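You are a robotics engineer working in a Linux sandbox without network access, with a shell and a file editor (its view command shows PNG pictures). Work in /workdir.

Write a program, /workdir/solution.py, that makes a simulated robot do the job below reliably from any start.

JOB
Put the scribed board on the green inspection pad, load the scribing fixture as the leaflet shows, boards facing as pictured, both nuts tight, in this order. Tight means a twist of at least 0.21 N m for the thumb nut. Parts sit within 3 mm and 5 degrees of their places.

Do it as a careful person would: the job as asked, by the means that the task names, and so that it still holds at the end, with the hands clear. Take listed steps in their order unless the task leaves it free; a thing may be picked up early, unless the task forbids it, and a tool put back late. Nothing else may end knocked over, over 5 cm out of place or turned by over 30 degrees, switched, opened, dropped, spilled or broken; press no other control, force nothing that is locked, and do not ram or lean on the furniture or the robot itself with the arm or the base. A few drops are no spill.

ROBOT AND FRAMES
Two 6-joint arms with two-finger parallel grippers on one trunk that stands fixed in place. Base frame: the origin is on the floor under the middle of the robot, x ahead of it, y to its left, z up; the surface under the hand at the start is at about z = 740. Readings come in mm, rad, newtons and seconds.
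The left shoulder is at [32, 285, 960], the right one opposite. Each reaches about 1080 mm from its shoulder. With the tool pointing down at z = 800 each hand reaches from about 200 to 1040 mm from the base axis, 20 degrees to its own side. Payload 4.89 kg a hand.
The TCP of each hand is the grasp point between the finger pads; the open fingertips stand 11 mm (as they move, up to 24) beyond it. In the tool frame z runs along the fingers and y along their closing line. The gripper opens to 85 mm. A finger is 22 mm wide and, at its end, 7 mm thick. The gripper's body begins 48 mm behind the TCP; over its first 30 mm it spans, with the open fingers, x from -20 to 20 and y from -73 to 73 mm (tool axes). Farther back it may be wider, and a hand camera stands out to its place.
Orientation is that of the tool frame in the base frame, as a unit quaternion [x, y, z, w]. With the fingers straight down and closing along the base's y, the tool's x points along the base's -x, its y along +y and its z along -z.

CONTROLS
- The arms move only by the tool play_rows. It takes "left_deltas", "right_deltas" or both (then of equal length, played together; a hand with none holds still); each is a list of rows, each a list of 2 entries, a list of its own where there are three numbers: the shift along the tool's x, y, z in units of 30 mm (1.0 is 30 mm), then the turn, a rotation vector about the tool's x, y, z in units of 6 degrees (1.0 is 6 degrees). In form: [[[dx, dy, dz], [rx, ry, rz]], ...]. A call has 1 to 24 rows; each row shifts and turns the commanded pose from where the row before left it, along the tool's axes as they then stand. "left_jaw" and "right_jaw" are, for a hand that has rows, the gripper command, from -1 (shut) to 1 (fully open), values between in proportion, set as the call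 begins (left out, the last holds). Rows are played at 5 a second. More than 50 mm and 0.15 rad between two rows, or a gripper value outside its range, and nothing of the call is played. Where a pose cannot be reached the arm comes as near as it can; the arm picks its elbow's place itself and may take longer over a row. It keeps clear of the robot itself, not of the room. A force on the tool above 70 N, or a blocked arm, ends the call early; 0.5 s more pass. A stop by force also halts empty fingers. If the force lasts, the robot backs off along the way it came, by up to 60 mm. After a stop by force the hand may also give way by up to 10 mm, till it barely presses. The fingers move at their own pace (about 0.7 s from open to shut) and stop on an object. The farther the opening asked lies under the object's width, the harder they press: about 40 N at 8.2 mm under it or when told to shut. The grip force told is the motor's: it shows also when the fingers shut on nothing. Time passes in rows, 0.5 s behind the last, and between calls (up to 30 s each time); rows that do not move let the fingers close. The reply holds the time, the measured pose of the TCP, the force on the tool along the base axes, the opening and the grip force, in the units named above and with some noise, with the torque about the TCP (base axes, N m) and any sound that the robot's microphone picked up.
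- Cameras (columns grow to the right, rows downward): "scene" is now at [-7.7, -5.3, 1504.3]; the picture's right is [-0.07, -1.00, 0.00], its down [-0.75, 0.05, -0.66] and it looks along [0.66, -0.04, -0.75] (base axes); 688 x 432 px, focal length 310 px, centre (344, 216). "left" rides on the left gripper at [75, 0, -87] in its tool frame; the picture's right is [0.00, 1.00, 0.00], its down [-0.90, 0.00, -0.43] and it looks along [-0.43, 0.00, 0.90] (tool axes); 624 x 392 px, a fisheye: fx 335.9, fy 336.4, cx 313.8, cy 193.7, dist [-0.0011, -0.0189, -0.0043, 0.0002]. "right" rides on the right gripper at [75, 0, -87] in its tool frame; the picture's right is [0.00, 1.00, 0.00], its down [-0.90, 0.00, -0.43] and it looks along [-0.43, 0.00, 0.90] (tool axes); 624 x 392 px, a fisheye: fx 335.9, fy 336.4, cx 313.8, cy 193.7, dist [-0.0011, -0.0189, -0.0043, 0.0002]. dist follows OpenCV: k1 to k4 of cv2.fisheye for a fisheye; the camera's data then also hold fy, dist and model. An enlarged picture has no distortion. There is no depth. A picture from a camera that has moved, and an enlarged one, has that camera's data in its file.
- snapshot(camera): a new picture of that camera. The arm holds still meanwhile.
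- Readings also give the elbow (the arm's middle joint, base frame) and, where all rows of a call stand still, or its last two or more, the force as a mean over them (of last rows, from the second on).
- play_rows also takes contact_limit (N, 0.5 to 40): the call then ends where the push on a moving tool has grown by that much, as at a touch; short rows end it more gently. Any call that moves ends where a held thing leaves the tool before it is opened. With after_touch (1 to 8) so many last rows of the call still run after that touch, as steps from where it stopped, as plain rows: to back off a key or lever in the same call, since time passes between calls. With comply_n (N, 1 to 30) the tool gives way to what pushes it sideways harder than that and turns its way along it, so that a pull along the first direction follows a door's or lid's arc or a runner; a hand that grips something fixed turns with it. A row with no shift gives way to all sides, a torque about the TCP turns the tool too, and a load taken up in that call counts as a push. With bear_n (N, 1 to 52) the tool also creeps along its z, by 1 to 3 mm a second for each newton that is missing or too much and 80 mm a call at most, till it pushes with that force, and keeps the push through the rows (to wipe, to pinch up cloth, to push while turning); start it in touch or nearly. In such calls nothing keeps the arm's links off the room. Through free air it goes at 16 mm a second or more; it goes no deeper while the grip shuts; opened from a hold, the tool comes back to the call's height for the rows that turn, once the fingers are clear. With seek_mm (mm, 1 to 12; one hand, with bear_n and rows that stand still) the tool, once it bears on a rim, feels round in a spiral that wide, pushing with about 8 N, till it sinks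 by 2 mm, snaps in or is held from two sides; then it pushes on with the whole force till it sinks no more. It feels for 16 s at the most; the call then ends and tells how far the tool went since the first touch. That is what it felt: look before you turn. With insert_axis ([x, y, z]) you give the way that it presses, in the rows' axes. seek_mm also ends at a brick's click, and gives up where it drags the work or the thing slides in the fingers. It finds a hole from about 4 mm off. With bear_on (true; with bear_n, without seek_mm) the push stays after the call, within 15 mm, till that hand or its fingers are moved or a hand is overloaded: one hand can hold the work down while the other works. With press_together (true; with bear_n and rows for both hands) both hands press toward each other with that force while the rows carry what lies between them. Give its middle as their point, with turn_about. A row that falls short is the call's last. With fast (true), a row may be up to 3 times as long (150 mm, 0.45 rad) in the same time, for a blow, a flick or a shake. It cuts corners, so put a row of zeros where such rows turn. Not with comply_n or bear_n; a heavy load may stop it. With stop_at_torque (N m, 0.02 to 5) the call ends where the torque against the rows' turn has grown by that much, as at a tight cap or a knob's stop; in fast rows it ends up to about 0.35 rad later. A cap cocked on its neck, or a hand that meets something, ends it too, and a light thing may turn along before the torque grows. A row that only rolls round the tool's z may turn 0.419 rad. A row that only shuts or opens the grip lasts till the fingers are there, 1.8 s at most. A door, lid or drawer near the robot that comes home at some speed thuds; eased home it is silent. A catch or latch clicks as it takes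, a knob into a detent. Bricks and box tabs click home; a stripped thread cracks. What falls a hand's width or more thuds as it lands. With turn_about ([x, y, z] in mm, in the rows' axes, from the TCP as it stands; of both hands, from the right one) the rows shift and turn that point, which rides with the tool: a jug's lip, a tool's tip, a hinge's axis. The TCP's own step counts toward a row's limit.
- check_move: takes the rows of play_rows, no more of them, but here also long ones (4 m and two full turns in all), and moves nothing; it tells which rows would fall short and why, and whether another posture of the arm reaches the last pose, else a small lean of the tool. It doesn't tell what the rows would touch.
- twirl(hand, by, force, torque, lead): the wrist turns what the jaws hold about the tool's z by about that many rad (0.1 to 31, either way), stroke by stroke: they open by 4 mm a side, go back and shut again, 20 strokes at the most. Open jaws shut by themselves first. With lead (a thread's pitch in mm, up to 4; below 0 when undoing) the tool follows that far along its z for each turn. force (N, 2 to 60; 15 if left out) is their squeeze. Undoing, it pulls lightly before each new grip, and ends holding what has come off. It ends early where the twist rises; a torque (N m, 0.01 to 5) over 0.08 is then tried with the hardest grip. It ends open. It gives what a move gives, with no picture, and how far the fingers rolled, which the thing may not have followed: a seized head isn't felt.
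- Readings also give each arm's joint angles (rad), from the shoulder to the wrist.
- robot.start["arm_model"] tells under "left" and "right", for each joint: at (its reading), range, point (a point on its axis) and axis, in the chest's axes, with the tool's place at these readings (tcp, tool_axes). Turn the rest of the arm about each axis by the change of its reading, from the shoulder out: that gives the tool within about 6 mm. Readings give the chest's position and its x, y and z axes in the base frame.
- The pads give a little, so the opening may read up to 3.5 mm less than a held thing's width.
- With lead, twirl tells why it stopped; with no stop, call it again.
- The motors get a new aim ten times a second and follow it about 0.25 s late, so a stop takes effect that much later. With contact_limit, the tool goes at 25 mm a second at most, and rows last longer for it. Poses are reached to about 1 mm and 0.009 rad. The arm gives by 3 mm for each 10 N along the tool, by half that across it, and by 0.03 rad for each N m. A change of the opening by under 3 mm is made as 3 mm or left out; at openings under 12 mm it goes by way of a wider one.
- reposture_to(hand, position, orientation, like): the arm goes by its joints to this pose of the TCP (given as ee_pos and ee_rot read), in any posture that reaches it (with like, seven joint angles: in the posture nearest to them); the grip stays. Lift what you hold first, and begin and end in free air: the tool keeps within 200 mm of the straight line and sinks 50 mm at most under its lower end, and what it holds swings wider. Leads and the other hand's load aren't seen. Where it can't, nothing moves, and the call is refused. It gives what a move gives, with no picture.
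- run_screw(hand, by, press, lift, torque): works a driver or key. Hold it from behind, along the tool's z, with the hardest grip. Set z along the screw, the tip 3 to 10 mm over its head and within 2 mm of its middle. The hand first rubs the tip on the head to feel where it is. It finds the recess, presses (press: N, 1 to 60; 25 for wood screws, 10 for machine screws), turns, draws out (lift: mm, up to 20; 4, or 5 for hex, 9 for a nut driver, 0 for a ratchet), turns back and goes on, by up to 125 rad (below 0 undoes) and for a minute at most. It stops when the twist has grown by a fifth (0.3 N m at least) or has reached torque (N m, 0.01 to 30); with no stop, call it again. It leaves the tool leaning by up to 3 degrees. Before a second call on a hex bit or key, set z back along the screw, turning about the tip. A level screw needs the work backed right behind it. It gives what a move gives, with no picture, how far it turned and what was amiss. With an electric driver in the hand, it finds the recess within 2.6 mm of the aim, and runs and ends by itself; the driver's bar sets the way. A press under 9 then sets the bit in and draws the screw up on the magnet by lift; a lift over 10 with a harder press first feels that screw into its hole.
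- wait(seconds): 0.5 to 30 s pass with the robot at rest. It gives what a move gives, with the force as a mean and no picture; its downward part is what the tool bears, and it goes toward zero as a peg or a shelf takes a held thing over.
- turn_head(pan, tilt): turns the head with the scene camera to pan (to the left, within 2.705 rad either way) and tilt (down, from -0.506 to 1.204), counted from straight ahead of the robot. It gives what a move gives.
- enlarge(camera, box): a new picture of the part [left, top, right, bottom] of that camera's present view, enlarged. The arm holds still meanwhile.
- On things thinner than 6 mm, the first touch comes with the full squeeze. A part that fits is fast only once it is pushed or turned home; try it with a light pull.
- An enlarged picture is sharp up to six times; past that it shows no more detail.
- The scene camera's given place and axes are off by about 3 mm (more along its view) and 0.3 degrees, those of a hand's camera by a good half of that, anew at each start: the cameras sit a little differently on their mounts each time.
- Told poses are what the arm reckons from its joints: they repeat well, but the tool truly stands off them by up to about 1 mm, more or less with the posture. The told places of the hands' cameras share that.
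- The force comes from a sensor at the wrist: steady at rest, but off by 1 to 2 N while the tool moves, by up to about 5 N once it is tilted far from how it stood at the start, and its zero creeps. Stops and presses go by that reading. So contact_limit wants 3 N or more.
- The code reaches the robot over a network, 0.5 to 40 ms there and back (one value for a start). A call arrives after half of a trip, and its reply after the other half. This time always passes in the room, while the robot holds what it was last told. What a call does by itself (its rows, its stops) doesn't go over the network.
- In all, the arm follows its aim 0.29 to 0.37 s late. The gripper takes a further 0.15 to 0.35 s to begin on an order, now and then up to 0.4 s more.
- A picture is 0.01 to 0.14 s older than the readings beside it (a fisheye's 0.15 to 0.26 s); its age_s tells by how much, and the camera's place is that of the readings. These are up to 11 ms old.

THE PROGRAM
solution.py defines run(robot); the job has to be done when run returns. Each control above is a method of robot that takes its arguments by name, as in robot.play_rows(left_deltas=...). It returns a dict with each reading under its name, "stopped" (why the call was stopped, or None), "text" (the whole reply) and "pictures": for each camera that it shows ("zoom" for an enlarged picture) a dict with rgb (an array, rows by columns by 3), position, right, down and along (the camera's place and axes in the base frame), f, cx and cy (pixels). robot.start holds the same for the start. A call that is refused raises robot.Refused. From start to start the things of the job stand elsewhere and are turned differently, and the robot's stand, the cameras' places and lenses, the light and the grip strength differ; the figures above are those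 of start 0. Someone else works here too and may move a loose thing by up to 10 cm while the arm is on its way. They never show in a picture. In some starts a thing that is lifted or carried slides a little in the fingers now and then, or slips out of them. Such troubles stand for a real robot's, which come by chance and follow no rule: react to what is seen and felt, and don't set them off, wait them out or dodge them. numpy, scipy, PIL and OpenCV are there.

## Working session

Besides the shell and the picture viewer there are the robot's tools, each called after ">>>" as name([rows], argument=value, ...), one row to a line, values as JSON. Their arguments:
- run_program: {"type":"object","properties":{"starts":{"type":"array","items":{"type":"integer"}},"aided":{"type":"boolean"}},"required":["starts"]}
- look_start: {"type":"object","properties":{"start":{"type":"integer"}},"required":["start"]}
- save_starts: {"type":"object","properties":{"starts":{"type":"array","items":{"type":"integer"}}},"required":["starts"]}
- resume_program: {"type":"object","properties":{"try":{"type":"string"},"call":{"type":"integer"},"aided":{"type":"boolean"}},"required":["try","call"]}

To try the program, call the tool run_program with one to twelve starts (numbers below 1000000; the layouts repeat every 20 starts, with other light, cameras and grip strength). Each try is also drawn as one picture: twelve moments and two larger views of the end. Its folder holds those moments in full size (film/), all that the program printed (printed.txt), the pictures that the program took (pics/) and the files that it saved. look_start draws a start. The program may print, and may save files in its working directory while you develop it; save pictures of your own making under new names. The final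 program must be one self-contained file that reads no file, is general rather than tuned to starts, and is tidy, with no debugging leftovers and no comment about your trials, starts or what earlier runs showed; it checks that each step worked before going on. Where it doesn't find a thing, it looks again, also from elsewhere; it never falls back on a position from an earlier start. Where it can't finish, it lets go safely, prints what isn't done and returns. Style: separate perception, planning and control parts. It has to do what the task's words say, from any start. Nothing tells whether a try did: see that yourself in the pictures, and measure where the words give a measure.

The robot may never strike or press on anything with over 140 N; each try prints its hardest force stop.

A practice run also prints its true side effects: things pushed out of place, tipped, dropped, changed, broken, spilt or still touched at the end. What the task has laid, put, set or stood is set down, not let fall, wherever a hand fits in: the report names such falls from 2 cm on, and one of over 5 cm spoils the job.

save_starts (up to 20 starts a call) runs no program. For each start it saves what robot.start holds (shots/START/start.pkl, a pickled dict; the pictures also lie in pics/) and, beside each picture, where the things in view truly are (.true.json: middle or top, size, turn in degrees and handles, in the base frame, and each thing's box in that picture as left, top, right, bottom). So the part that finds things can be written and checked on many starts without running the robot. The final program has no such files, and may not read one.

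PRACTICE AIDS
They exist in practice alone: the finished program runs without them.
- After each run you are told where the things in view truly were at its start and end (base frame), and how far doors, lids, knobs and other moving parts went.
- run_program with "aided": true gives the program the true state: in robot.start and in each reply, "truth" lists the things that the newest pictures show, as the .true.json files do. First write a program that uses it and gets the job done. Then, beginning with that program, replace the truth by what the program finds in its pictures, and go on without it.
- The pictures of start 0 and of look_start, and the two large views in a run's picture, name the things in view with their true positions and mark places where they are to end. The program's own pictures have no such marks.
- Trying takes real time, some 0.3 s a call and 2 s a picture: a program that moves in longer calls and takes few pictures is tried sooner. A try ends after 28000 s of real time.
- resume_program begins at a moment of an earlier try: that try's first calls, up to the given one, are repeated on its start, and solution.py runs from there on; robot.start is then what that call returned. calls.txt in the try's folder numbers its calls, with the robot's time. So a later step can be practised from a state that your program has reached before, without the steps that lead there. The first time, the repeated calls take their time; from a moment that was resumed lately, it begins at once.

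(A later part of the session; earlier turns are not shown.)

```bash
cd /workdir && cat src/30_planning.py
```

```text
# =============================================================================
# Planning: routes, grasps and free places
# =============================================================================

TRAVEL_Z = TABLE_Z + 110.0
LOOK_Z, CLOSE_Z = TABLE_Z + 170.0, TABLE_Z + 125.0
PARKING = {"left": (470.0, 400.0, TABLE_Z + 300.0), "right": (470.0, -430.0, TABLE_Z + 300.0)}

# The last, slow stretch on a part's way down to its place.
LEAD_IN = {BOARD.name: 7.0, SCRIBED.name: 10.0, PIN.name: 16.0, MASK.name: 32.0, NUT.name: 11.5}


def hand_pose(position, yaw=0.0):
    return pose(position, yaw) @ POINT_DOWN


def hand_yaw(tool):
    return yaw_of(tool @ POINT_DOWN)


def lean_of(tool):
    return tilt_of(tool @ POINT_DOWN)


class Arm:
    """What the arm's model tells about a pose of the tool: wrist, last joint and reach."""

    def __init__(self, model, chest):
        points, side = np.add(model["point"], chest), np.array(model["axis"][1])
        tool = pose(np.add(model["tcp"], chest))
        tool[:3, :3] = np.transpose(model["tool_axes"])
        last_link = apply(inverse(tool), points[-2])
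        self.base, self.back, self.link = points[0], last_link[2], np.hypot(*last_link[:2])
        self.offset = (points[-2] - self.base) @ side
        self.reach = sum(np.linalg.norm(np.cross(points[j] - points[i], side)) for i, j in ((1, 3), (3, 4)))
        self.sense = np.sign(model["axis"][-1][2])
        self.limit = min(np.abs(model["range"][-1]))
        self.zero = model["at"][-1] - self.sense * self._roll(tool)

    def _heading(self, tool):
        x, y, _ = apply(tool, (0, 0, self.back)) - self.base
        return np.arctan2(y, x) - np.arcsin(np.clip(self.offset / np.hypot(x, y), -1, 1))

    def _roll(self, tool):
        x, y, _ = pose(yaw=self._heading(tool))[:3, 1] @ tool[:3, :3]
        return np.arctan2(-x, y)

    def last_joint(self, tool):
        return wrap(self.zero + self.sense * self._roll(tool))

    def wrist_points(self, tool):
        """Middles of the wrist's outer and inner housing."""
        outer = apply(tool, (0, 0, self.back))
        ahead = np.cross(tool[:3, 2], pose(yaw=self._heading(tool))[:3, 1])
        return np.array([outer, outer - self.link * ahead / np.linalg.norm(ahead)])

    def spare_reach(self, tool):
        return np.hypot(self.reach, self.offset) - np.linalg.norm(self.wrist_points(tool)[1] - self.base)

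    def yaw_change(self, start, end):
        """The turn from one pose to another that does not cross the last joint's stop."""
        return (self.sense * (self.last_joint(end) - self.last_joint(start)) +
                self._heading(end) - self._heading(start))


# ---- What is in the way

def slab_points(half, top, centre=(0.0, 0.0), spacing=0.7):
    x, y = np.meshgrid(*(np.linspace(-h, h, int(2 * h / spacing) + 2) for h in half))
    return np.column_stack([x.ravel() + centre[0], y.ravel() + centre[1], np.full(x.size, top)])


def disc_points(radius, top, centre=(0.0, 0.0), spacing=0.7):
    points = slab_points((radius, radius), top, centre, spacing)
    return points[np.linalg.norm(points[:, :2] - centre, axis=1) <= radius + spacing / 2]


@lru_cache
def fixture_points():
    """Points on the fixture's upper surfaces, in its own frame."""
    fence = (FENCE_X[1] - FENCE_X[0]) / 2, BASE_HALF[1]
    return np.vstack([slab_points(BASE_HALF, BASE_TOP), slab_points(fence, FENCE_TOP, (np.mean(FENCE_X), 0))] +
                     [slab_points((11, 9), -NEST_HEIGHT + 8, (0, y)) for y in (-147, 147)] +
                     [slab_points(NEST_HALF, 0.0, nest) for nest in NESTS] +
                     [disc_points(1.75, GUIDE_TOP, pin) for pin in GUIDE_PINS] +
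                     [disc_points(BUSH_RADIUS, BUSH_TOP, bush) for bush in BUSHES] +
                     [disc_points(SPACER_RADIUS, SPACER_TOP, stud) for stud in STUDS] +
                     [disc_points(3.0, STUD_TOP, stud) for stud in STUDS])


def stand_points(board):
    """Points on the pedestal that a board lay on, and on the feed plate round it."""
    return apply(board, np.vstack([slab_points(NEST_HALF, -BOARD_THICKNESS),
                                   slab_points((40, 36), BASE_TOP - BOARD_THICKNESS)]))


def part_points(kind, frame, spacing=0.7):
    """Points that fill a part."""
    half_x, half_y, height = kind.size
    if kind in (NUT, PIN):
        depths = np.linspace(0, -height, int(height / spacing) + 2)
        return apply(frame, np.vstack([disc_points(half_x, z, spacing=min(spacing, 2.0)) for z in depths]))
    faces = [slab_points((half_x, half_y), z, spacing=spacing) for z in (0.0, -height)]
    return apply(frame, np.vstack(faces + [slab_points(HANDLE_HALF, HANDLE_HEIGHT, spacing=spacing)] * (kind is MASK)))


def box_surfaces(boxes, spacing):
    surfaces = []
    for low, high in boxes:
        ticks = [np.linspace(a, b, int(np.ceil((b - a) / spacing)) + 1) for a, b in zip(low, high)]
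        grid = np.stack(np.meshgrid(*ticks), -1).reshape(-1, 3)
        surfaces.append(grid[np.any((grid == low) | (grid == high), axis=1)])
    return np.vstack(surfaces)


@lru_cache
def finger_points(*openings):
    return box_surfaces([box for opening in openings for box in finger_boxes(opening)], 3.7)


@lru_cache
def body_points():
    return box_surfaces(BODY_BOXES + [CAMERA_BOX], 12.0)


class Relief:
    """Heights of what stands on the table, on a grid of 1 mm."""

    def __init__(self, points):
        self._maps = {0: np.full((int(np.ptp(TABLE_X)), int(np.ptp(TABLE_Y))), TABLE_Z, np.float32)}
        np.maximum.at(self._maps[0], self._cells(points), points[:, 2].astype(np.float32))

    @staticmethod
    def _cells(points):
        return tuple(np.clip(np.round(points[:, axis] - low), 0, high - low - 1).astype(int)
                     for axis, (low, high) in enumerate((TABLE_X, TABLE_Y)))

    def gap(self, points, margin):
        """How far the points stay above all within a margin of them; a negative one overlooks thin things."""
        if margin not in self._maps:
            shape = cv2.getStructuringElement(cv2.MORPH_ELLIPSE if margin < 10 else cv2.MORPH_RECT,
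                                              (2 * abs(margin) + 1,) * 2)
            self._maps[margin] = (cv2.dilate if margin > 0 else cv2.erode)(self._maps[0], shape)
        return float((points[:, 2] - self._maps[margin][self._cells(points)]).min())

    def room(self, points):
        """Level distance from each point to the nearest thing on the table."""
        return cv2.distanceTransform(np.uint8(self._maps[0] <= TABLE_Z), cv2.DIST_L2, 3)[self._cells(points)]


def leaflet_clearance(tool, fixture, load=0.0):
    """Distance from the hand, its camera and a load of that radius to the leaflet's zone."""
    centres = [(0, 0, 15), (0, 55, -50), (0, -55, -50), (75, 0, -85), (0, 0, -140), (0, 0, -240)]
    x, y, z = (apply(inverse(fixture) @ tool, centres) + (0, 0, NEST_HEIGHT)).T
    gaps = np.max([LEAFLET_FOOT + LEAFLET_SLOPE * z - x, LEAFLET_SPAN[0] - y, y - LEAFLET_SPAN[1],
                   z - LEAFLET_HEIGHT], axis=0)
    return (gaps - (max(35.0, load), 25, 25, 32, 60, 65)).min()


def ease(tool, arm, fixture):
    """How well a pose suits the arm: within reach, off the joint's stop and the leaflet, camera in front."""
    return (200 * min(arm.limit - abs(arm.last_joint(tool)) - 0.12, 0) + 2 * min(arm.spare_reach(tool) - 20, 0) +
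            0.3 * min(leaflet_clearance(tool, fixture) - 20, 0) - 0.5 * abs(hand_yaw(tool)) - 2 * lean_of(tool) +
            5 * min(tool[2, 0], 0))


def overlap(tool, openings, relief, arm):
    """How far the hand would have to stay higher to be clear of all on the table."""
    return -min(0.0, relief.gap(apply(tool, finger_points(*openings)), 1),
                relief.gap(apply(tool, body_points()), 8) - 4, relief.gap(arm.wrist_points(tool), 50) - 65)


# ---- Routes

def interpolate(start, end, arm, step, turn_step):
    """Poses after start up to end, on a straight line."""
    yaw_change = arm.yaw_change(start, end)
    lean = turn_between(start, pose(yaw=-yaw_change) @ end)
    shift = end[:3, 3] - start[:3, 3]
    count = int(np.ceil(max(np.linalg.norm(shift) / step,
                            (abs(yaw_change) + np.linalg.norm(lean)) / turn_step, 1)))
    poses = []
    for share in np.arange(1, count + 1) / count:
        between = pose(yaw=share * yaw_change) @ pose(turn=share * lean) @ start
        between[:3, 3] = start[:3, 3] + share * shift
        poses.append(between)
    return poses


def route(start, end, arm, fixture, radius=0.0, height=TRAVEL_Z):
    """Waypoints up, across and down; the crossing is drawn back from the leaflet as needed."""
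    height = max(height, min(start[2, 3], end[2, 3]))
    up, over = (raised(p, max(0.0, height - p[2, 3])) for p in (start, end))
    if fixture is not None and (distance(start, end) > 25 or abs(arm.yaw_change(start, end)) > 0.1):
        farthest = min(max(up[0, 3], over[0, 3]), TABLE_X[1] - radius - 30)
        for lane in np.arange(farthest, TABLE_X[0], -15.0):
            back, ahead = (shifted(p, (min(0.0, lane - p[0, 3]), 0, 0)) for p in (up, over))
            crossing = [back] + interpolate(back, ahead, arm, 25.0, 0.25)
            if min(leaflet_clearance(p, fixture, radius) for p in crossing) >= 5:
                return [up, back, ahead, over, end]
    return [up, over, end]


def carrying_route(start, end, load, relief, arm, fixture):
    """A route on which hand and load pass just clear of what lies below."""
    points = np.vstack([finger_points(load.width)[::4], body_points()[::3], part_points(load.kind, load.pose, 6.0)])
    height, radius = 0.0, np.hypot(*load.kind.size[:2])
    for _ in range(3):
        crossing = route(start, end, arm, fixture, radius, height)[:-1]
        for first, second in zip(crossing, crossing[1:]):
            for tool in [first] + interpolate(first, second, arm, 12.0, 0.1):
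                swept = apply(tool, points)
                gap = min(relief.gap(swept, 14), swept[:, 2].min() - TABLE_Z - FEED_HEIGHT)
                height = max(height, tool[2, 3] - gap + 7)
    return route(start, end, arm, fixture, radius, height)


def look_pose(place, fixture, height=LOOK_Z):
    """A pose from which the hand's camera sees a place and what lies round it."""
    tool = hand_pose((min(place[0] - 10, TABLE_X[1] - 130), place[1], height))
    while leaflet_clearance(tool, fixture) < 15:
        tool = shifted(tool, (-10, 0, 0))
    return tool


def search_places(arm, near):
    """Places from which a hand's looks cover its side of the table, the nearest first."""
    places = [np.array([x, y * np.sign(arm.base[1]), TABLE_Z])
              for x in np.arange(TABLE_X[0] + 100, TABLE_X[1], 160.0) for y in np.arange(-120, TABLE_Y[1], 160.0)]
    return sorted(places, key=lambda place: np.linalg.norm(place - near))


# ---- Grasps

# A pair of faces to grip: a point between them and the turn of the closing line, in the part's frame.
Pinch = namedtuple("Pinch", "point yaw width merit")
# A way to hold a part: the tool's pose in the part's frame.
Hold = namedtuple("Hold", "pose width merit")
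# touch: the fingertips are to go on till they meet what the part lies on.
Grasp = namedtuple("Grasp", "pose width opening touch")
# What a hand holds: the part's pose in the tool frame.
Load = namedtuple("Load", "kind pose width")

# Quarter turns from upright in which a part can be put down, with their merit.
RESTS = {PIN.name: {0: 0, 2: 0, 1: -12, -1: -12}, NUT.name: {0: 0, 1: -12, -1: -12, 2: -24}}


def pinches(kind):
    if kind is MASK:
        return [Pinch((0, 0, HANDLE_HEIGHT), yaw + np.pi / 2, 2 * HANDLE_HALF[0], 0.0) for yaw in HALF_TURNS]
    if kind is PIN:
        return [Pinch((0, 0, -z), yaw, 2 * PIN_RADIUS, -0.2 * abs(z - 20)) for yaw in ANY_TURN for z in (12, 20, 28)]
    if kind is NUT:
        return [Pinch((0, 0, -NUT_RIM / 2), yaw, 2 * NUT_RADIUS, 0.0) for yaw in ANY_TURN]
    return ([Pinch((x, 0, 0), yaw, 2 * BOARD_HALF[1], -0.2 * abs(x))
             for yaw in HALF_TURNS for x in range(-20, 21, 5)] +
            [Pinch((0, y, 0), yaw + np.pi / 2, 2 * BOARD_HALF[0], -2 - 0.2 * abs(y))
             for yaw in HALF_TURNS for y in range(-12, 13, 4)])


def approaches(kind):
    """Leans about the closing line, with how far the fingertips go past the pinch, and their merit.

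    A board on a bare top can be held only by the pads' corners, with the hand leaning.
    """
    if kind is MASK:
        return [(0.0, HANDLE_HEIGHT - 3, 0.0)]
    if kind in (PIN, NUT):
        straight = [(0.0, 0.0, 10.0)] if kind is PIN else [(0.0, depth, 10 + 0.5 * depth) for depth in (5, 2, -1)]
        return straight + [(lean, depth, 0.5 * depth) for lean in degrees(30, 331, 15)
                           for depth in ((4.2, 2.5) if kind is PIN else (8.0, 4.0))]
    return ([(0.0, depth, 8 + 0.5 * depth) for depth in ((6.0, 4.0) if kind is SCRIBED else (8.5, 6.0, 4.0))] +
            [(lean, depth, 0.5 * depth) for lean in np.radians([-45, -25, 25, 45]) for depth in (5.0, 1.4)])


def holds(kind, part):
    """The ways to hold a part that lies so, with the hand coming from above."""
    ways = approaches(kind)
    leans = {lean: pose(turn=(0, lean, 0)) @ POINT_DOWN for lean, _, _ in ways}
    for pinch in pinches(kind):
        frame = pose(pinch.point, pinch.yaw)
        for lean, depth, merit in ways:
            turned = frame @ leans[lean]
            down = -part[2, :3] @ turned[:3, :3]
            if down[2] < 0.48 or abs(down[1]) > 0.75:
                continue
            corner = np.array([FINGER_HALF_WIDTH * np.sign(down[0]) * bool(lean), 0, tip_reach(pinch.width)])
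            way = down * (1, 0, 1) / np.hypot(down[0], down[2]) if lean else np.array([0, 0, 1.0])
            yield Hold(turned @ pose(depth * way - corner), pinch.width, pinch.merit + merit)


def rests(load):
    """Poses of the tool, with their merit, at which its load rests on a level top at the origin."""
    closing_along_y = pose(yaw=np.arctan2(*load.pose[1, :2]))
    for quarters, merit in RESTS.get(load.kind.name, {0: 0}).items():
        part = pose(turn=(0, quarters * np.pi / 2, 0))
        box = box_points(load.kind, part, 0.0)
        tool = shifted(part, -np.append(box.mean(0)[:2], box[:, 2].min())) @ closing_along_y @ inverse(load.pose)
        if tool[2, 2] < -0.48 and apply(tool, body_points())[:, 2].min() > 6:
            yield tool, merit


def plan_placing(load, goal, arm, fixture):
    """Of the tool's poses that have the load at its goal, the one that suits the arm best."""
    return max((goal @ pose(yaw=yaw) @ inverse(load.pose) for yaw in load.kind.twins),
               key=lambda tool: ease(tool, arm, fixture))


def can_place(load, tool, relief, arm):
    """Whether the hand can bring its load in at this pose, and let it go."""
    if load.kind in (BOARD, SCRIBED):
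        return lean_of(tool) < 1.0 and (load.kind is SCRIBED or
                                        overlap(tool, (load.width, load.width + 6), relief, arm) < 0.5)
    return lean_of(tool) < 0.12


def plan_grasp(kind, part, goal, relief, arm, fixture, failed):
    """The best grasp, by its hold, its room, and how it suits the arm here and at the goal."""
    best, best_merit = None, -np.inf
    for hold in sorted(holds(kind, part), key=lambda hold: -hold.merit):
        tool, load = part @ hold.pose, Load(kind, inverse(hold.pose), hold.width)
        merit = hold.merit - 10 * sum(np.linalg.norm(turn_between(tool, other)) < 0.3 and distance(tool, other) < 8
                                      for other in failed)
        if merit > best_merit:
            merit += ease(tool, arm, fixture)
        if merit > best_merit:
            merit += max((worth for _, worth in rests(load)), default=-100)
        if merit > best_merit and kind is BOARD:
            there = goal @ hold.pose
            merit += (2 * ease(there, arm, fixture) - 15 * (not can_place(load, there, relief, arm)) -
                      4 * (relief.gap(apply(there, finger_points(hold.width, hold.width + 6)), 3) < -0.5))
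        for play in (12.0, 6.0):
            if merit <= best_merit:
                break
            openings = hold.width, hold.width + play
            fingers = apply(tool, finger_points(*openings))
            total = (merit - 8 * overlap(tool, openings, relief, arm) - 0.15 * (12 - play) -
                     sum(cost for margin, cost in ((2, 4), (4, 2), (7, 1)) if relief.gap(fingers, margin) < -0.5))
            if total > best_merit:
                touch = kind in (BOARD, SCRIBED) and relief.gap(fingers, 1) < 1.0
                best, best_merit = Grasp(tool, *openings, touch), total
    return best


def approach(kind, part, grasp):
    """The direction in which the fingers come down beside a part, and from how far back."""
    closing = grasp.pose[:3, 1]
    way_in = closing * closing[2] - (0, 0, 1)
    way_in /= np.linalg.norm(way_in)
    tips = apply(grasp.pose, finger_points(grasp.width))
    return way_in, (part_points(kind, part, 5.0)[:, 2].max() + 12 - tips[:, 2].min()) / -way_in[2]


def as_held(kind, part, width):
    """The load of a hand; a round part's frame is spun to have its y along the closing line."""
    return Load(kind, part @ pose(yaw=-np.arctan2(*part[1, :2]) * (kind in (PIN, NUT))), width)


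def plan_setting_down(load, tool, relief, arm, fixture):
    """The tool's pose with its load put down on a bare stretch of the table nearby, upright if it can be."""
    spots = np.array([(x, y * np.sign(arm.base[1]), TABLE_Z) for y in np.arange(-60, TABLE_Y[1] - 130, 20)
                      for x in np.arange(TABLE_X[0] + 130, fixture[0, 3] + 20, 20)])
    room = relief.room(spots) - np.hypot(*load.kind.size[:2])
    spot = spots[np.argmax(np.minimum(room, 60) - 0.05 * np.linalg.norm(spots - tool[:3, 3], axis=1))]
    options = [(pose(spot, yaw) @ rest, merit) for rest, merit in rests(load) for yaw in degrees(0, 360, 15)]
    return max(options or [(hand_pose(spot + (0, 0, tip_reach(load.width))), 0)],
               key=lambda option: option[1] + ease(option[0], arm, fixture) -
               overlap(raised(option[0], 10), (load.width + 11,), relief, arm))[0]


# ---- Judging what is seen

def resting(kind, frame, relief):
    """A measured pose without the small errors that would leave the part askew or afloat."""
    if tilt_of(frame) < ASKEW:
        frame = levelled(frame)
    points = part_points(kind, frame, 2.0)
    sunk, afloat = -relief.gap(points, -2), relief.gap(points, 1)
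    return raised(frame, sunk if 1 < sunk < 5 else -afloat if 1 < afloat < 5 else 0.0)


def is_seated(kind, part, goal):
    twist = min(abs(wrap(yaw_of(part) - yaw_of(goal) - yaw)) for yaw in kind.twins)
    return (distance(part, goal) < (2.8 if kind is SCRIBED else 2.2) and abs(part[2, 3] - goal[2, 3]) < 2.0 and
            tilt_of(part) < 0.06 and twist < 0.06)


def is_same(kind, seen, known):
    """Whether what is seen from afar is a part whose pose is known; only boards can lie on each other."""
    offset = middle_of(kind, seen) - middle_of(kind, known)
    if kind in (BOARD, SCRIBED):
        return np.hypot(*offset[:2]) < 4 and abs(offset[2]) < 5 and tilt_of(inverse(known) @ seen) < 0.09
    return np.linalg.norm(offset) < 9


def on_stand(board, fixture):
    """Whether a board lies on one of the feed plate's pedestals."""
    return (tilt_of(board) < ASKEW and abs(board[2, 3] - TABLE_Z - FEED_HEIGHT - BOARD_THICKNESS) < 2.5 and
            distance(board, fixture) > 180)


def in_the_way(nut, fixture, pad):
    """Whether a loose nut lies where boards, mask or the scribed board have to go."""
    return bool(in_rectangles(*apply(inverse(fixture), nut[:3, 3])[:2], [(0, 0, *BASE_HALF)], NUT_RADIUS + 3) or
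                distance(nut, pad) < 60)
```

```bash
cd /workdir && cat src/40_control.py; cat dev/dbg.py; cat hooks/drops.py
```

```text
# =============================================================================
# Control: cameras and hands
# =============================================================================

STILL = [[0.0, 0.0, 0.0], [0.0, 0.0, 0.0]]


class Trouble(Exception):
    """A step went wrong, and may be tried again."""


class Impasse(Exception):
    """The job cannot be finished."""


class Camera:
    """Takes enlarged pictures of places in the room."""

    def __init__(self, robot, name):
        self.robot, self.name = robot, name
        self.lens = robot.start["pictures"][name]
        self.gains = white_balance(self.lens)
        self.mount = np.eye(4)

    def view(self, told, points, tool=None, opening=None):
        """A view that covers the points as far as the camera, at its told pose, can."""
        size = np.array(self.lens["rgb"].shape[1::-1])
        pixels = to_pixels(self.lens, apply(inverse(told @ self.mount), points))
        low, high = np.clip(pixels.min(0), 0, size), np.clip(pixels.max(0), 0, size)
        half = np.maximum((high - low) / 2, 45)
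        middle = np.clip((low + high) / 2, half, size - half)
        box = [int(round(value)) for value in (*(middle - half), *(middle + half))]
        picture = self.robot.enlarge(camera=self.name, box=box)["pictures"]["zoom"]
        return View(picture, self.gains, self.mount, tool, opening)


class Hand:
    """One arm with its gripper and camera.

    aim is the pose last asked of it; load is what it holds.
    """

    def __init__(self, robot, side):
        self.robot, self.side = robot, side
        self._read(robot.start)
        self.aim = self.pose
        self.load = None
        self.arm = Arm(robot.start["arm_model"][side], np.array(robot.start["chest position"]))
        self.camera = Camera(robot, side)
        self._camera_in_tool = inverse(self.pose) @ camera_pose(self.camera.lens)

    def _read(self, reply):
        self.pose = pose(reply[f"{self.side}_ee_pos"],
                         turn=Rotation.from_quat(reply[f"{self.side}_ee_rot"]).as_rotvec())
        self.force = np.array(reply[f"{self.side}_wrist_force"])
        self.opening = reply[f"{self.side}_opening"]
        self.grip_force = reply[f"{self.side}_grasp_force"]
        return reply["stopped"]

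    def _play(self, rows, **options):
        """Play rows in as many calls as it takes; returns why they stopped, if they did."""
        for first in range(0, len(rows), 24):
            stopped = self._read(self.robot.play_rows(**{f"{self.side}_deltas": rows[first:first + 24]}, **options))
            if stopped:
                self.aim = self.pose
                return stopped
        return None

    def follow(self, waypoints, step=40.0, **options):
        """Go through the waypoints in straight lines; returns why it stopped, if it did."""
        rows = []
        for waypoint in waypoints:
            if np.allclose(waypoint, self.aim, atol=1e-4):
                continue
            for target in interpolate(self.aim, waypoint, self.arm, step, 0.14):
                delta = inverse(self.aim) @ target
                rows.append([(delta[:3, 3] / 30.0).tolist(),
                             (turn_between(np.eye(4), delta) / np.radians(6.0)).tolist()])
                self.aim = target
        return self._play(rows + [STILL], **options)

    def move(self, waypoints, step=40.0):
        """Follow waypoints through free air."""
        stopped = self.follow(waypoints, step)
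        if stopped or np.linalg.norm(self.pose[:3, 3] - self.aim[:3, 3]) > 5:
            self.aim = self.pose
            raise Trouble(f"the {self.side} hand did not arrive: {stopped or 'out of reach'}")

    def settle(self, target):
        """Move to a pose nearby, and correct till the readings agree with it."""
        self.move([target], 10.0)
        for _ in range(3):
            miss = np.abs(self.pose[:3, 3] - target[:3, 3])
            if miss[:2].max() < 0.56 and np.abs(turn_between(self.pose, target)).max() < 0.006:
                break
            self.aim = self.pose
            self.move([target], 10.0)

    def feel(self, target, limit=4.0, step=1.5):
        """Move slowly toward a pose; returns whether something stopped the hand first."""
        return bool(self.follow([target], step, contact_limit=limit))

    def press(self, force, **options):
        """Push on along the tool, giving way to the sides."""
        self._play([STILL] * 7, bear_n=force, **options)
        self.rest()
        self.aim = self.pose

    def grips(self, width):
        return abs(self.opening - width) < 3.5 and self.grip_force > 5

    def holds_load(self):
        return self.load is not None and self.grips(self.load.width)

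    def jaws(self, opening):
        self._play([STILL], **{f"{self.side}_jaw": float(np.clip(opening / 42.5 - 1, -1, 1))})
        self.rest()

    def rest(self):
        self._read(self.robot.wait(seconds=0.5))

    def twirl(self, **options):
        """Turn what is between the jaws; returns why it stopped, if it did."""
        stopped = self._read(self.robot.twirl(hand=self.side, **options))
        self.aim = self.pose
        return stopped

    def view(self, points):
        return self.camera.view(self.pose @ self._camera_in_tool, points, self.pose, self.opening)




# ---- development aids
import pickle, time as _time
np.set_printoptions(precision=2, suppress=True, linewidth=220)
_st = {"n": 0, "calls": 0, "t": 0}
_logf = open("log.txt", "w")
def P(f):
    if f is None: return "None"
    return "[%.2f %.2f %.2f|%.1f %.1f %.1f]" % (*f[:3, 3], *np.degrees(Rotation.from_matrix(pose(yaw=-yaw_of(f))[:3, :3] @ f[:3, :3]).as_rotvec()[:2]), np.degrees(yaw_of(f)))
_print = print
def log(*a):
    _print("#%d %.0fs" % (_st["calls"], _st["t"]), *[round(float(x), 2) if isinstance(x, (float, np.floating)) else x for x in a], flush=True, file=_logf)
def print(*a):
    log("PRINT", *a); _print("#%d" % _st["calls"], *a)
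def _savev(view, name, kind=None, frames=()):
    im = np.clip(view.rgb, 0, 255).astype(np.uint8)[..., ::-1].copy()
    for frame in frames:
        for e in outline_of(kind, frame)(apply(inverse(frame), view.eye)):
            pts = apply(frame, e.points)
            if len(pts):
                for (u, v), s in zip(view.project(pts), view.sees(pts)):
                    if abs(u) < 2000 and abs(v) < 2000:
                        cv2.circle(im, (int(u * 16), int(v * 16)), 16, (0, 255, 0) if s else (0, 0, 255), -1, cv2.LINE_AA, 4)
    name = "d%03d_%s" % (_st["calls"], name)
    cv2.imwrite(name + ".jpg", im, [cv2.IMWRITE_JPEG_QUALITY, 80])
    lens = {k: v for k, v in view.lens.items() if k != "rgb"}
    pickle.dump(dict(call=_st["calls"], lens=lens, pose=view.pose, tool=view.tool, opening=view.opening, frames=list(frames), kind=kind and kind.name,
                     gains=np.mean(view.rgb, (0, 1)) / np.mean(view.lens["rgb"], (0, 1))), open(name + ".pkl", "wb"))
_fits = []
_fit_outline = fit_outline
def fit_outline(*a, **k):
    f = _fit_outline(*a, **k); _fits.append(round(f.support, 2)); return f
_measure = measure
def measure(view, kind, expected, *a, **k):
    _fits.clear(); r = _measure(view, kind, expected, *a, **k)
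    log("measure", kind.name.split()[-1], P(r), "rel", P(None if r is None else inverse(expected) @ r), _fits,
        "tool", P(None if r is None else POINT_DOWN @ inverse(view.tool) @ r), "open", view.opening)
    _savev(view, "m_" + kind.name.split()[-1], kind, [expected if r is None else r]); return r
_recognise = recognise
def recognise(views, kind, centre, half, *a, **k):
    t = _time.process_time(); r = _recognise(views, kind, centre, half, *a, **k)
    log("recognise", kind.name.split()[-1], np.round(centre[:2]), half, ["%s %.2f" % (P(f.pose), f.support) for f in r], "cpu", _time.process_time() - t)
    for i, view in enumerate(views): _savev(view, "r%d_" % i + kind.name.split()[-1], kind, [f.pose for f in r if f.support > DOUBTFUL])
    return r
_standing_pins = standing_pins
def standing_pins(views, *a):
    _fits.clear(); r = _standing_pins(views, *a)
    log("standing", ["%s %.2f" % (P(f.pose), f.support) for f in r], _fits)
    for i, view in enumerate(views): _savev(view, "r%d_standing" % i, PIN, [f.pose for f in r])
    return r
_calibrate = calibrate
def calibrate(s, f):
    r = _calibrate(s, f); log("calib", [len(x[1]) for x in s], P(r[0]), P(r[1]), r[2]); return r
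_plan_grasp = plan_grasp
def plan_grasp(kind, part, *a, **k):
    t = _time.process_time(); g = _plan_grasp(kind, part, *a, **k)
    log("grasp", kind.name, P(part), *(("->", P(g.pose @ POINT_DOWN), "dz", g.pose[2, 3] - part[2, 3], [round(float(x), 1) for x in g[1:]], "ov", overlap(g.pose, g[1:3], a[1], a[2])) if g else ()), "cpu", _time.process_time() - t); return g
def _wrap(cls, name, show):
    f = getattr(cls, name)
    def g(self, *a, **k):
        r = f(self, *a, **k); show(self, r, *a, **k); return r
    setattr(cls, name, g)
_wrap(Bench, "survey", lambda s, r, kinds, *a, **k: log("survey", P(s.fixture), {k.name.split()[-1] + str(i): np.round(f[:2, 3]).tolist() for k in kinds for i, f in enumerate(s.seen[k.name])}))
_wrap(Hand, "feel", lambda s, r, t, *a, **k: log("feel", r, s.pose[:3, 3] - t[:3, 3], s.force))
_wrap(Hand, "press", lambda s, r, *a, **k: log("press", a, k, P(s.pose @ POINT_DOWN), s.force))
_wrap(Hand, "twirl", lambda s, r, *a, **k: log("twirl", k, r, P(s.pose @ POINT_DOWN), _st.get("extra")))
class _Spy:
    def __init__(s, robot):
        s._r = robot; s.start = robot.start; s.Refused = robot.Refused; s.last = {}
    def __getattr__(s, name):
        f = getattr(s._r, name)
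        def call(**kw):
            r = f(**kw); _st["calls"] += 1; _st["t"] = r.get("time_s", _st["t"])
            txt = r["text"]; _st["truth"] = r.get("truth")
            _st["extra"] = [l for l in txt.split("\n") if l.startswith(("fingers", "strokes"))]
            if r.get("stopped") and "changed by as much" not in r["stopped"] and name != "twirl": log("STOP", r["stopped"], r.get("left_ee_pos"), r.get("right_ee_pos"))
            for l in txt.split("\n"):
                if "sound" in l or "heard" in l: log("SOUND", l)
            return r
        return call
_KINDS = {k.name: k for k in list(globals().values()) if isinstance(k, Kind)}
import io, base64, zlib
class _Pk(pickle.Pickler):
    def persistent_id(s, o):
        if isinstance(o, _Spy): return "robot"
        if isinstance(o, Kind): return o.name
def _state(job):
    objs = dict(bench=job.bench, left=job.left, right=job.right, lh=job.left.hand, rh=job.right.hand, lc=job.left.hand.camera, rc=job.right.hand.camera, sc=job.bench.camera)
    st = {}
    for n, o in objs.items():
        st[n] = {k: (("Load", *v) if isinstance(v, Load) else ({**v, "rgb": np.zeros(v["rgb"].shape[:2] + (0,))} if k == "lens" else (vars(v) if k == "arm" else v))) for k, v in vars(o).items() if k not in ("robot", "hands", "camera", "hand", "bench")}
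    st["loaded"] = job.loaded
    return st
def _checkpoint():
    job = _st.get("job")
    if job is not None:
        with open("state%03d.pkl" % _st["calls"], "wb") as f: _Pk(f).dump((len(job.steps), _st["calls"], _state(job)))
        log("checkpoint")
def _restore(spy, blob):
    class U(pickle.Unpickler):
        def persistent_load(s, i): return spy if i == "robot" else _KINDS[i]
    n, _st["calls"], st = U(io.BytesIO(zlib.decompress(base64.b64decode(blob)))).load()
    new = lambda c: c.__new__(c)
    objs = dict(bench=new(Bench), left=new(Worker), right=new(Worker), lh=new(Hand), rh=new(Hand), lc=new(Camera), rc=new(Camera), sc=new(Camera))
    for name, o in objs.items():
        for k, v in st[name].items():
            if k == "arm": w = new(Arm); vars(w).update(v); v = w
            if isinstance(v, tuple) and v and isinstance(v[0], str) and v[0] == "Load": v = Load(*v[1:])
            setattr(o, k, v)
        o.robot = spy
    b = objs["bench"]; b.hands = objs["lh"], objs["rh"]; b.camera = objs["sc"]
    for w, h, c in (("left", "lh", "lc"), ("right", "rh", "rc")):
        objs[w].hand, objs[w].bench, objs[h].camera = objs[h], b, objs[c]
    g = globals(); keep = g["Hand"], g["Bench"], g["Worker"]
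    g["Hand"] = lambda r, side: objs[side[0] + "h"]; g["Bench"] = lambda *a: b; g["Worker"] = lambda h, *a: objs[h.side]
    job = _Job(spy); g["Hand"], g["Bench"], g["Worker"] = keep
    job.steps = job.steps[len(job.steps) - n:]; job.loaded = st["loaded"]
    return job
for _n in ("find", "recover"):
    def _mk(f):
        def g(self, *a, **k):
            _checkpoint(); return f(self, *a, **k)
        return g
    setattr(Worker, _n, _mk(getattr(Worker, _n)))
_Job = Job
_BLOB = None
_HOOK = None
def Job(spy):
    job = _st["job"] = _restore(spy, _BLOB) if _BLOB else _Job(spy)
    if _HOOK: _HOOK(job)
    return job
_run = run
def run(robot):
    _run(_Spy(robot))
def _dump(name, views, **extra):
    pickle.dump(dict(views=[dict(lens=v.lens, pose=v.pose, tool=v.tool, opening=v.opening, gains=v.rgb.mean((0, 1)) / v.lens["rgb"].mean((0, 1))) for v in views], **extra), open("s%03d_%s.pkl" % (_st["calls"], name), "wb"))
def _drop(w, target, fraction):
    h = w.hand
    way = [h.aim] + carrying_route(h.aim, target, h.load, w.bench.relief(), h.arm, w.fixture)[:-1]
    poses = [p for a, b in zip(way[1:], way[2:]) if not np.allclose(a, b) for p in interpolate(a, b, h.arm, 20.0, 0.14)]
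    k = int(fraction * len(poses))
    h.move([way[1]] + poses[:max(k - 2, 0)], 20.1)
    h.follow(poses[max(k - 2, 0):k + 1], 20.1, **{h.side + "_jaw": (h.opening + 3.5) / 42.5 - 1})
    log("DROPPED", P(h.pose @ h.load.pose))
def _sample(w, kind, name):
    h = w.hand; guess = h.pose[:3, 3].copy(); h.load = None
    h.jaws(85); guess[2] = TABLE_Z + 20
    wide, near = [], []
    for y in (-40, 40):
        w.travel(look_pose(guess + (0, y, 0), w.fixture)); wide.append(h.view(guess + corners(140, 140)))
        truth = [t for t in _st["truth"] or [] if kind.name.split()[-1] in str(t.get("name", t)) and "holder" not in str(t)]
    log("truth", [(t.get("centre"), t.get("tilt"), t.get("yaw")) for t in truth])
    cs = [np.array(t["centre"]) for t in truth if "centre" in t and all(np.linalg.norm(np.array(t["centre"]) - o) > 2 for o in _st.setdefault("old", []) + [f[:3, 3] - (0, 0, k.size[2] / 2) for k, f in w.bench.placed])]
    c = min(cs, key=lambda c: np.linalg.norm(c - guess)) if cs else guess
    _st["old"].append(c)
    for y in (40, -40):
        w.travel(look_pose(c + (0, y, 0), w.fixture, TABLE_Z + 125)); near.append(h.view(c + corners(45, 45)))
    _dump(name, wide + near, guess=guess, truth=c, fixture=w.fixture, placed=[(k.name, f) for k, f in w.bench.placed], seen=w.bench.seen)
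    cv2.imwrite("s%03d_%s.jpg" % (_st["calls"], name), np.clip(near[0].rgb, 0, 255).astype(np.uint8)[..., ::-1])
    return c
def _HOOK(job):
    rng = np.random.default_rng(int(abs(job.left.hand.pose[0, 3] * 1000)) + SEED)
    done = set()
    lower = Worker.lower
    def dropping(self, goal, slack):
        kind = self.hand.load.kind
        key = kind.name, tuple(np.round(goal[:2, 3], -1))
        if key not in done:
            done.add(key)
            if rng.random() < ODDS[kind.name.split()[-1] if kind is not SCRIBED else "scribed"]:
                h = self.hand
                _drop(self, raised(plan_placing(h.load, goal, h.arm, self.fixture), LEAD_IN[kind.name] + 8), rng.uniform(0.1, 1.0))
                raise Trouble("forced drop of " + kind.name)
        return lower(self, goal, slack)
    Worker.lower = dropping
```

```bash
cd /workdir && sed -n 1,270p src/50_task.py
```

```text
# =============================================================================
# The job
# =============================================================================

ATTEMPTS = 8
# The twist asked of each call that turns a nut; the later ones suit a weak grip.
TWISTS = (0.3,) * 4 + (0.26,) * 2 + (0.23,) * 2


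class Bench:
    """What is known of the work place: the fixture, and where the other things were last seen."""

    def __init__(self, robot, hands):
        self.robot, self.hands = robot, hands
        self.camera = Camera(robot, "scene")
        self.fixture = None
        self.seen = {kind.name: [] for kind in KINDS}
        self.placed = []
        self.stands = []

    def park(self, but=None):
        for hand in self.hands:
            parked = hand_pose(PARKING[hand.side])
            if hand is not but and not np.allclose(hand.aim, parked):
                hand.move(route(hand.aim, parked, hand.arm, self.fixture))

    def survey(self, kinds):
        """Look over the whole table with the head's camera, the hands out of the way."""
        self.park()
        self.robot.turn_head(pan=0.0, tilt=0.85)
        self.camera.lens = self.robot.snapshot(camera="scene")["pictures"]["scene"]
        half = np.ptp(TABLE_X) / 2, np.ptp(TABLE_Y) / 6
        centres = [np.array([np.mean(TABLE_X), np.mean(TABLE_Y) + side * 2 * half[1], TABLE_Z]) for side in (0, -1, 1)]
        views = [self.camera.view(camera_pose(self.camera.lens), centre + corners(half[0], half[1] + 70))
                 for centre in centres]

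        def matches(pattern, height, apart):
            found = [(item, view) for view, centre in zip(views, centres)
                     for item in match(view, pattern, centre + (0, 0, height), np.add(half, 10), apart)]
            return sorted(found, key=lambda pair: -pair[0].score)

        if self.fixture is None:
            found = matches(FIXTURE_PATTERN, NEST_HEIGHT, 100)
            if not found:
                raise Trouble("the fixture is not in sight")
            self.fixture = found[0][0].pose
        for kind in kinds:
            poses = []
            for item, view in matches(kind.pattern, kind.heights[0], 1.4 * min(kind.size[:2])):
                if (on_bench(view, item.pose, self.fixture) and not self.is_fitting(kind, item.pose) and
                        all(distance(item.pose, other) > min(kind.size[:2]) for other in poses)):
                    poses.append(item.pose)
            self.seen[kind.name] = poses[:len(NESTS) + 2] if kind in (BOARD, NUT) else poses[:1]

    def is_fitting(self, kind, frame):
        """Whether what was seen from afar is a part already in its place, or a bush taken for a nut."""
        known = [part for other, part in self.placed if other is kind]
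        if kind is NUT:
            known += [self.fixture @ pose((*bush, 0)) for bush in BUSHES]
        return any(distance(frame, part) < 22 for part in known)

    def note(self, views, kind, place, half, guesses=()):
        """Replace what was known of a kind round a place by what close views show; returns the fits."""
        fits = recognise(views, kind, place, half, self.fixture)
        if kind is PIN:
            self.note(views, HOLDER, place, half)
            fits = standing_pins(views, self.seen[HOLDER.name][:1], [*guesses, *self.seen[PIN.name]]) + fits
        loose = []
        for fit in fits:
            if (fit.support > DOUBTFUL and
                    not any(other is kind and is_same(kind, fit.pose, part) for other, part in self.placed) and
                    not any(is_same(kind, fit.pose, other.pose) for other in loose)):
                loose.append(fit)
        found = [fit.pose for fit in loose if fit.support >= kind.support]
        self.seen[kind.name] = found + [frame for frame in self.seen[kind.name]
                                        if np.abs(middle_of(kind, frame) - place)[:2].max() > 0.75 * half and
                                        all(distance(frame, other) > 30 for other in found)]
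        return loose

    def update(self, views, kind, frame):
        """Correct the pose of a thing seen earlier, if these views happen to show it."""
        for fit in recognise(views, kind, frame[:3, 3], 30, self.fixture)[:1]:
            if fit.support >= kind.support:
                self.forget(kind, frame)
                self.seen[kind.name].insert(0, fit.pose)

    def forget(self, kind, frame):
        self.seen[kind.name] = [other for other in self.seen[kind.name] if distance(other, frame) > 8]

    def book(self, kind, goal, part):
        """Record that a part rests at a goal, or with None that there is none."""
        self.placed = [(other, frame) for other, frame in self.placed
                       if other is not kind or distance(frame, goal) > 8]
        if part is not None:
            self.forget(kind, part)
            self.placed.append((kind, part))

    def relief(self, but=None):
        things = self.placed + [(kind, frame) for kind in KINDS for frame in self.seen[kind.name] if frame is not but]
        return Relief(np.vstack([apply(self.fixture, fixture_points())] + [part_points(*thing) for thing in things] +
                                [stand_points(board) for board in self.stands]))


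class Worker:
    """One hand's skills. Its fixture is the fixture's pose as this hand reckons it."""

    def __init__(self, hand, bench):
        self.hand, self.bench = hand, bench
        self.fixture = None
        self.tried = []

    def travel(self, target):
        """Go to a pose, the other hand out of the way; a load is carried slowly."""
        hand, bench = self.hand, self.bench
        bench.park(but=hand)
        if hand.load is None:
            hand.move(route(hand.aim, target, hand.arm, bench.fixture))
        else:
            hand.move(carrying_route(hand.aim, target, hand.load, bench.relief(), hand.arm, bench.fixture), 20.0)

    def calibrate(self):
        """Measure the fixture and the camera's mounting from the nests' dots and one touch."""
        hand, fixture, views = self.hand, self.bench.fixture, []
        hand.jaws(85)
        for position, yaw in (((-10, 0, 150), 0.0), ((-10, 0, 130), 1.3), ((-10, 0, 130), -1.3),
                              ((-10, -80, 110), 0.0), ((-10, 80, 110), 0.0), ((-10, 0, 90), 0.0)):
            self.travel(fixture @ hand_pose(position, yaw))
            views.append(hand.view(apply(fixture, corners(75, 100))))
        found = [locate_fixture(view, fixture) for view in views]
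        if any(frame is None for frame in found):
            raise Trouble("the fixture is not where it seemed to be")
        sightings = [(view, *find_dots(view, frame)) for view, frame in zip(views, found)]
        if min(len(indices) for _, indices, _ in sightings) < 5:
            raise Trouble("the nests do not show clearly")
        mount, fixture, _ = calibrate(sightings, found[0])
        bare = np.bincount(sightings[-1][1] // 3, minlength=len(NESTS))
        hand.jaws(14)
        spot = fixture @ hand_pose((*NESTS[len(NESTS) - 1 - bare[::-1].argmax()], tip_reach(14)))
        self.travel(raised(spot, 10))
        touched = hand.feel(raised(spot, -6), step=1.0)
        hand.rest()
        height = hand.pose[2, 3] - tip_reach(hand.opening)
        hand.move([raised(hand.aim, 30)])
        mount, fixture, miss = calibrate(sightings, raised(fixture, height - fixture[2, 3]))
        if not touched or miss > 0.2:
            raise Trouble("the fixture could not be measured")
        hand.camera.mount = mount
        self.fixture = self.bench.fixture = fixture

    # ---- Finding

    def stereo(self, place, half, height):
        """Two views of a place, from either side."""
        hand, views = self.hand, []
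        if hand.opening < 80:
            hand.jaws(85)
        sides = [look_pose(place + (0, y, 0), self.fixture, height) for y in (-40, 40)]
        for tool in sorted(sides, key=lambda tool: distance(tool, hand.pose)):
            self.travel(tool)
            views.append(hand.view(place + corners(half, half)))
        return views

    def look(self, kind, place, half=120.0):
        """Look round a place for loose things of a kind, and at what lies next to them.

        Yields their poses, the nearest first; what is unclear or lies askew gets a closer look.
        """
        bench = self.bench
        views = self.stereo(place, half + 0.5 * max(kind.size[:2]) + 40 * (kind is PIN), LOOK_Z + 40 * (kind is MASK))
        fits = bench.note(views, kind, place, half)
        for other in (HOLDER, MASK, NUT):
            for frame in bench.seen[other.name] * (other is not kind):
                if any(distance(frame, fit.pose) < max(other.size) + 60 for fit in fits):
                    bench.update(views, other, frame)
        for fit in sorted(fits, key=lambda fit: (fit.support < kind.support, distance(fit.pose, pose(place)))):
            if kind not in (MASK, PAD) and (fit.support < kind.support or tilt_of(fit.pose) > ASKEW):
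                middle = middle_of(kind, fit.pose)
                fit = max(bench.note(self.stereo(middle, 48, CLOSE_Z), kind, middle, 18, [fit.pose]),
                          key=lambda closer: closer.support - 0.01 * distance(closer.pose, pose(middle)), default=None)
            if fit and fit.support >= kind.support:
                yield fit.pose

    def places_to_look(self, kind):
        clues = (PIN, HOLDER) if kind is PIN else (kind,)
        start = self.hand.pose[:3, 3]
        for survey in (False, True):
            if survey:
                self.bench.survey(clues[-1:])
            yield from [frame[:3, 3] for clue in clues for frame in self.bench.seen[clue.name]]
        yield from search_places(self.hand.arm, start)

    def find(self, kind):
        for place in self.places_to_look(kind):
            if self.hand.arm.spare_reach(look_pose(place, self.fixture)) > 20:
                for part in self.look(kind, place):
                    return part
        raise Impasse(f"no {kind.name} can be found")

    def inspect(self, kind, expected, guided=False):
        return measure(self.hand.view(box_points(kind, expected)), kind, expected, guided)

    def stand_over(self, goal):
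        """Bring the open hand to where its camera has a place in close view."""
        hand = self.hand
        if distance(hand.pose, goal) > 25 or hand.pose[2, 3] - goal[2, 3] > 75 or lean_of(hand.pose) > 0.1:
            self.travel(hand_pose(goal[:3, 3] + (0, 0, 60)))

    def confirm(self, kind, goal):
        """Look whether a part rests at its goal, and book the finding."""
        if self.hand.opening < 2 * min(kind.size[:2]) + 8 and kind is not MASK:
            self.hand.jaws(85)
        self.stand_over(goal)
        part = self.inspect(kind, goal, guided=True)
        seated = part is not None and is_seated(kind, part, goal)
        self.bench.book(kind, goal, part if seated else None)
        if part is not None and not seated:
            self.bench.forget(kind, part)
            self.bench.seen[kind.name].insert(0, part)
        return seated

    # ---- Picking and placing

    def pick(self, kind, seen, goal):
        hand, bench = self.hand, self.bench
        relief = bench.relief(but=seen)
        part = resting(kind, seen, relief)
        grasp = plan_grasp(kind, part, goal, relief, hand.arm, self.fixture, self.tried)
        if grasp is None:
            raise Trouble(f"the {kind.name} lies so that it cannot be gripped")
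        self.tried.append(grasp.pose)
        way_in, hover = approach(kind, part, grasp)
        hand.jaws(grasp.opening)
        self.travel(shifted(grasp.pose, -hover * way_in))
        closer = self.inspect(kind, part)
        if closer is None or distance(closer, part) > 5:
            raise Trouble(f"the {kind.name} is no longer where it was")
        closer = resting(kind, closer, relief)
        target = closer @ inverse(part) @ grasp.pose
        hand.settle(shifted(target, -hover * way_in))
        hand.feel(shifted(target, -4 * grasp.touch * way_in), step=3.0)
        if grasp.touch:
            hand.feel(shifted(target, 4 * way_in), limit=3.0, step=1.0)
        if hand.pose[2, 3] - target[2, 3] > 5:
            raise Trouble(f"the fingers do not get down to the {kind.name}")
        hand.jaws(grasp.width - (5 if kind in (BOARD, SCRIBED) else 12))
        if not hand.grips(grasp.width):
            raise Trouble(f"the {kind.name} is not between the fingers")
        hand.load = as_held(kind, inverse(hand.pose) @ closer, grasp.width)
        bench.forget(kind, seen)
        if kind is BOARD and on_stand(closer, self.fixture):
            bench.stands.append(closer)
        hand.move([raised(hand.aim, 18)], 4.5)

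    def take(self, kind, goal):
        """Get a part into the hand the way its goal needs it, putting it down in between if need be."""
        hand = self.hand
        for _ in range(4):
            self.pick(kind, self.find(kind), goal)
            if can_place(hand.load, plan_placing(hand.load, goal, hand.arm, self.fixture),
                         self.bench.relief(), hand.arm):
                return self.check_load()
            self.set_aside()
        raise Trouble(f"the {kind.name} cannot be gripped the right way")

    def check_load(self):
        """Measure anew how the load sits in the fingers; returns its pose in the room."""
        hand, kind = self.hand, self.hand.load.kind
        part = self.inspect(kind, hand.pose @ hand.load.pose, guided=True) if hand.holds_load() else None
        if part is None:
            raise Trouble(f"the {kind.name} is not held as it should be")
```

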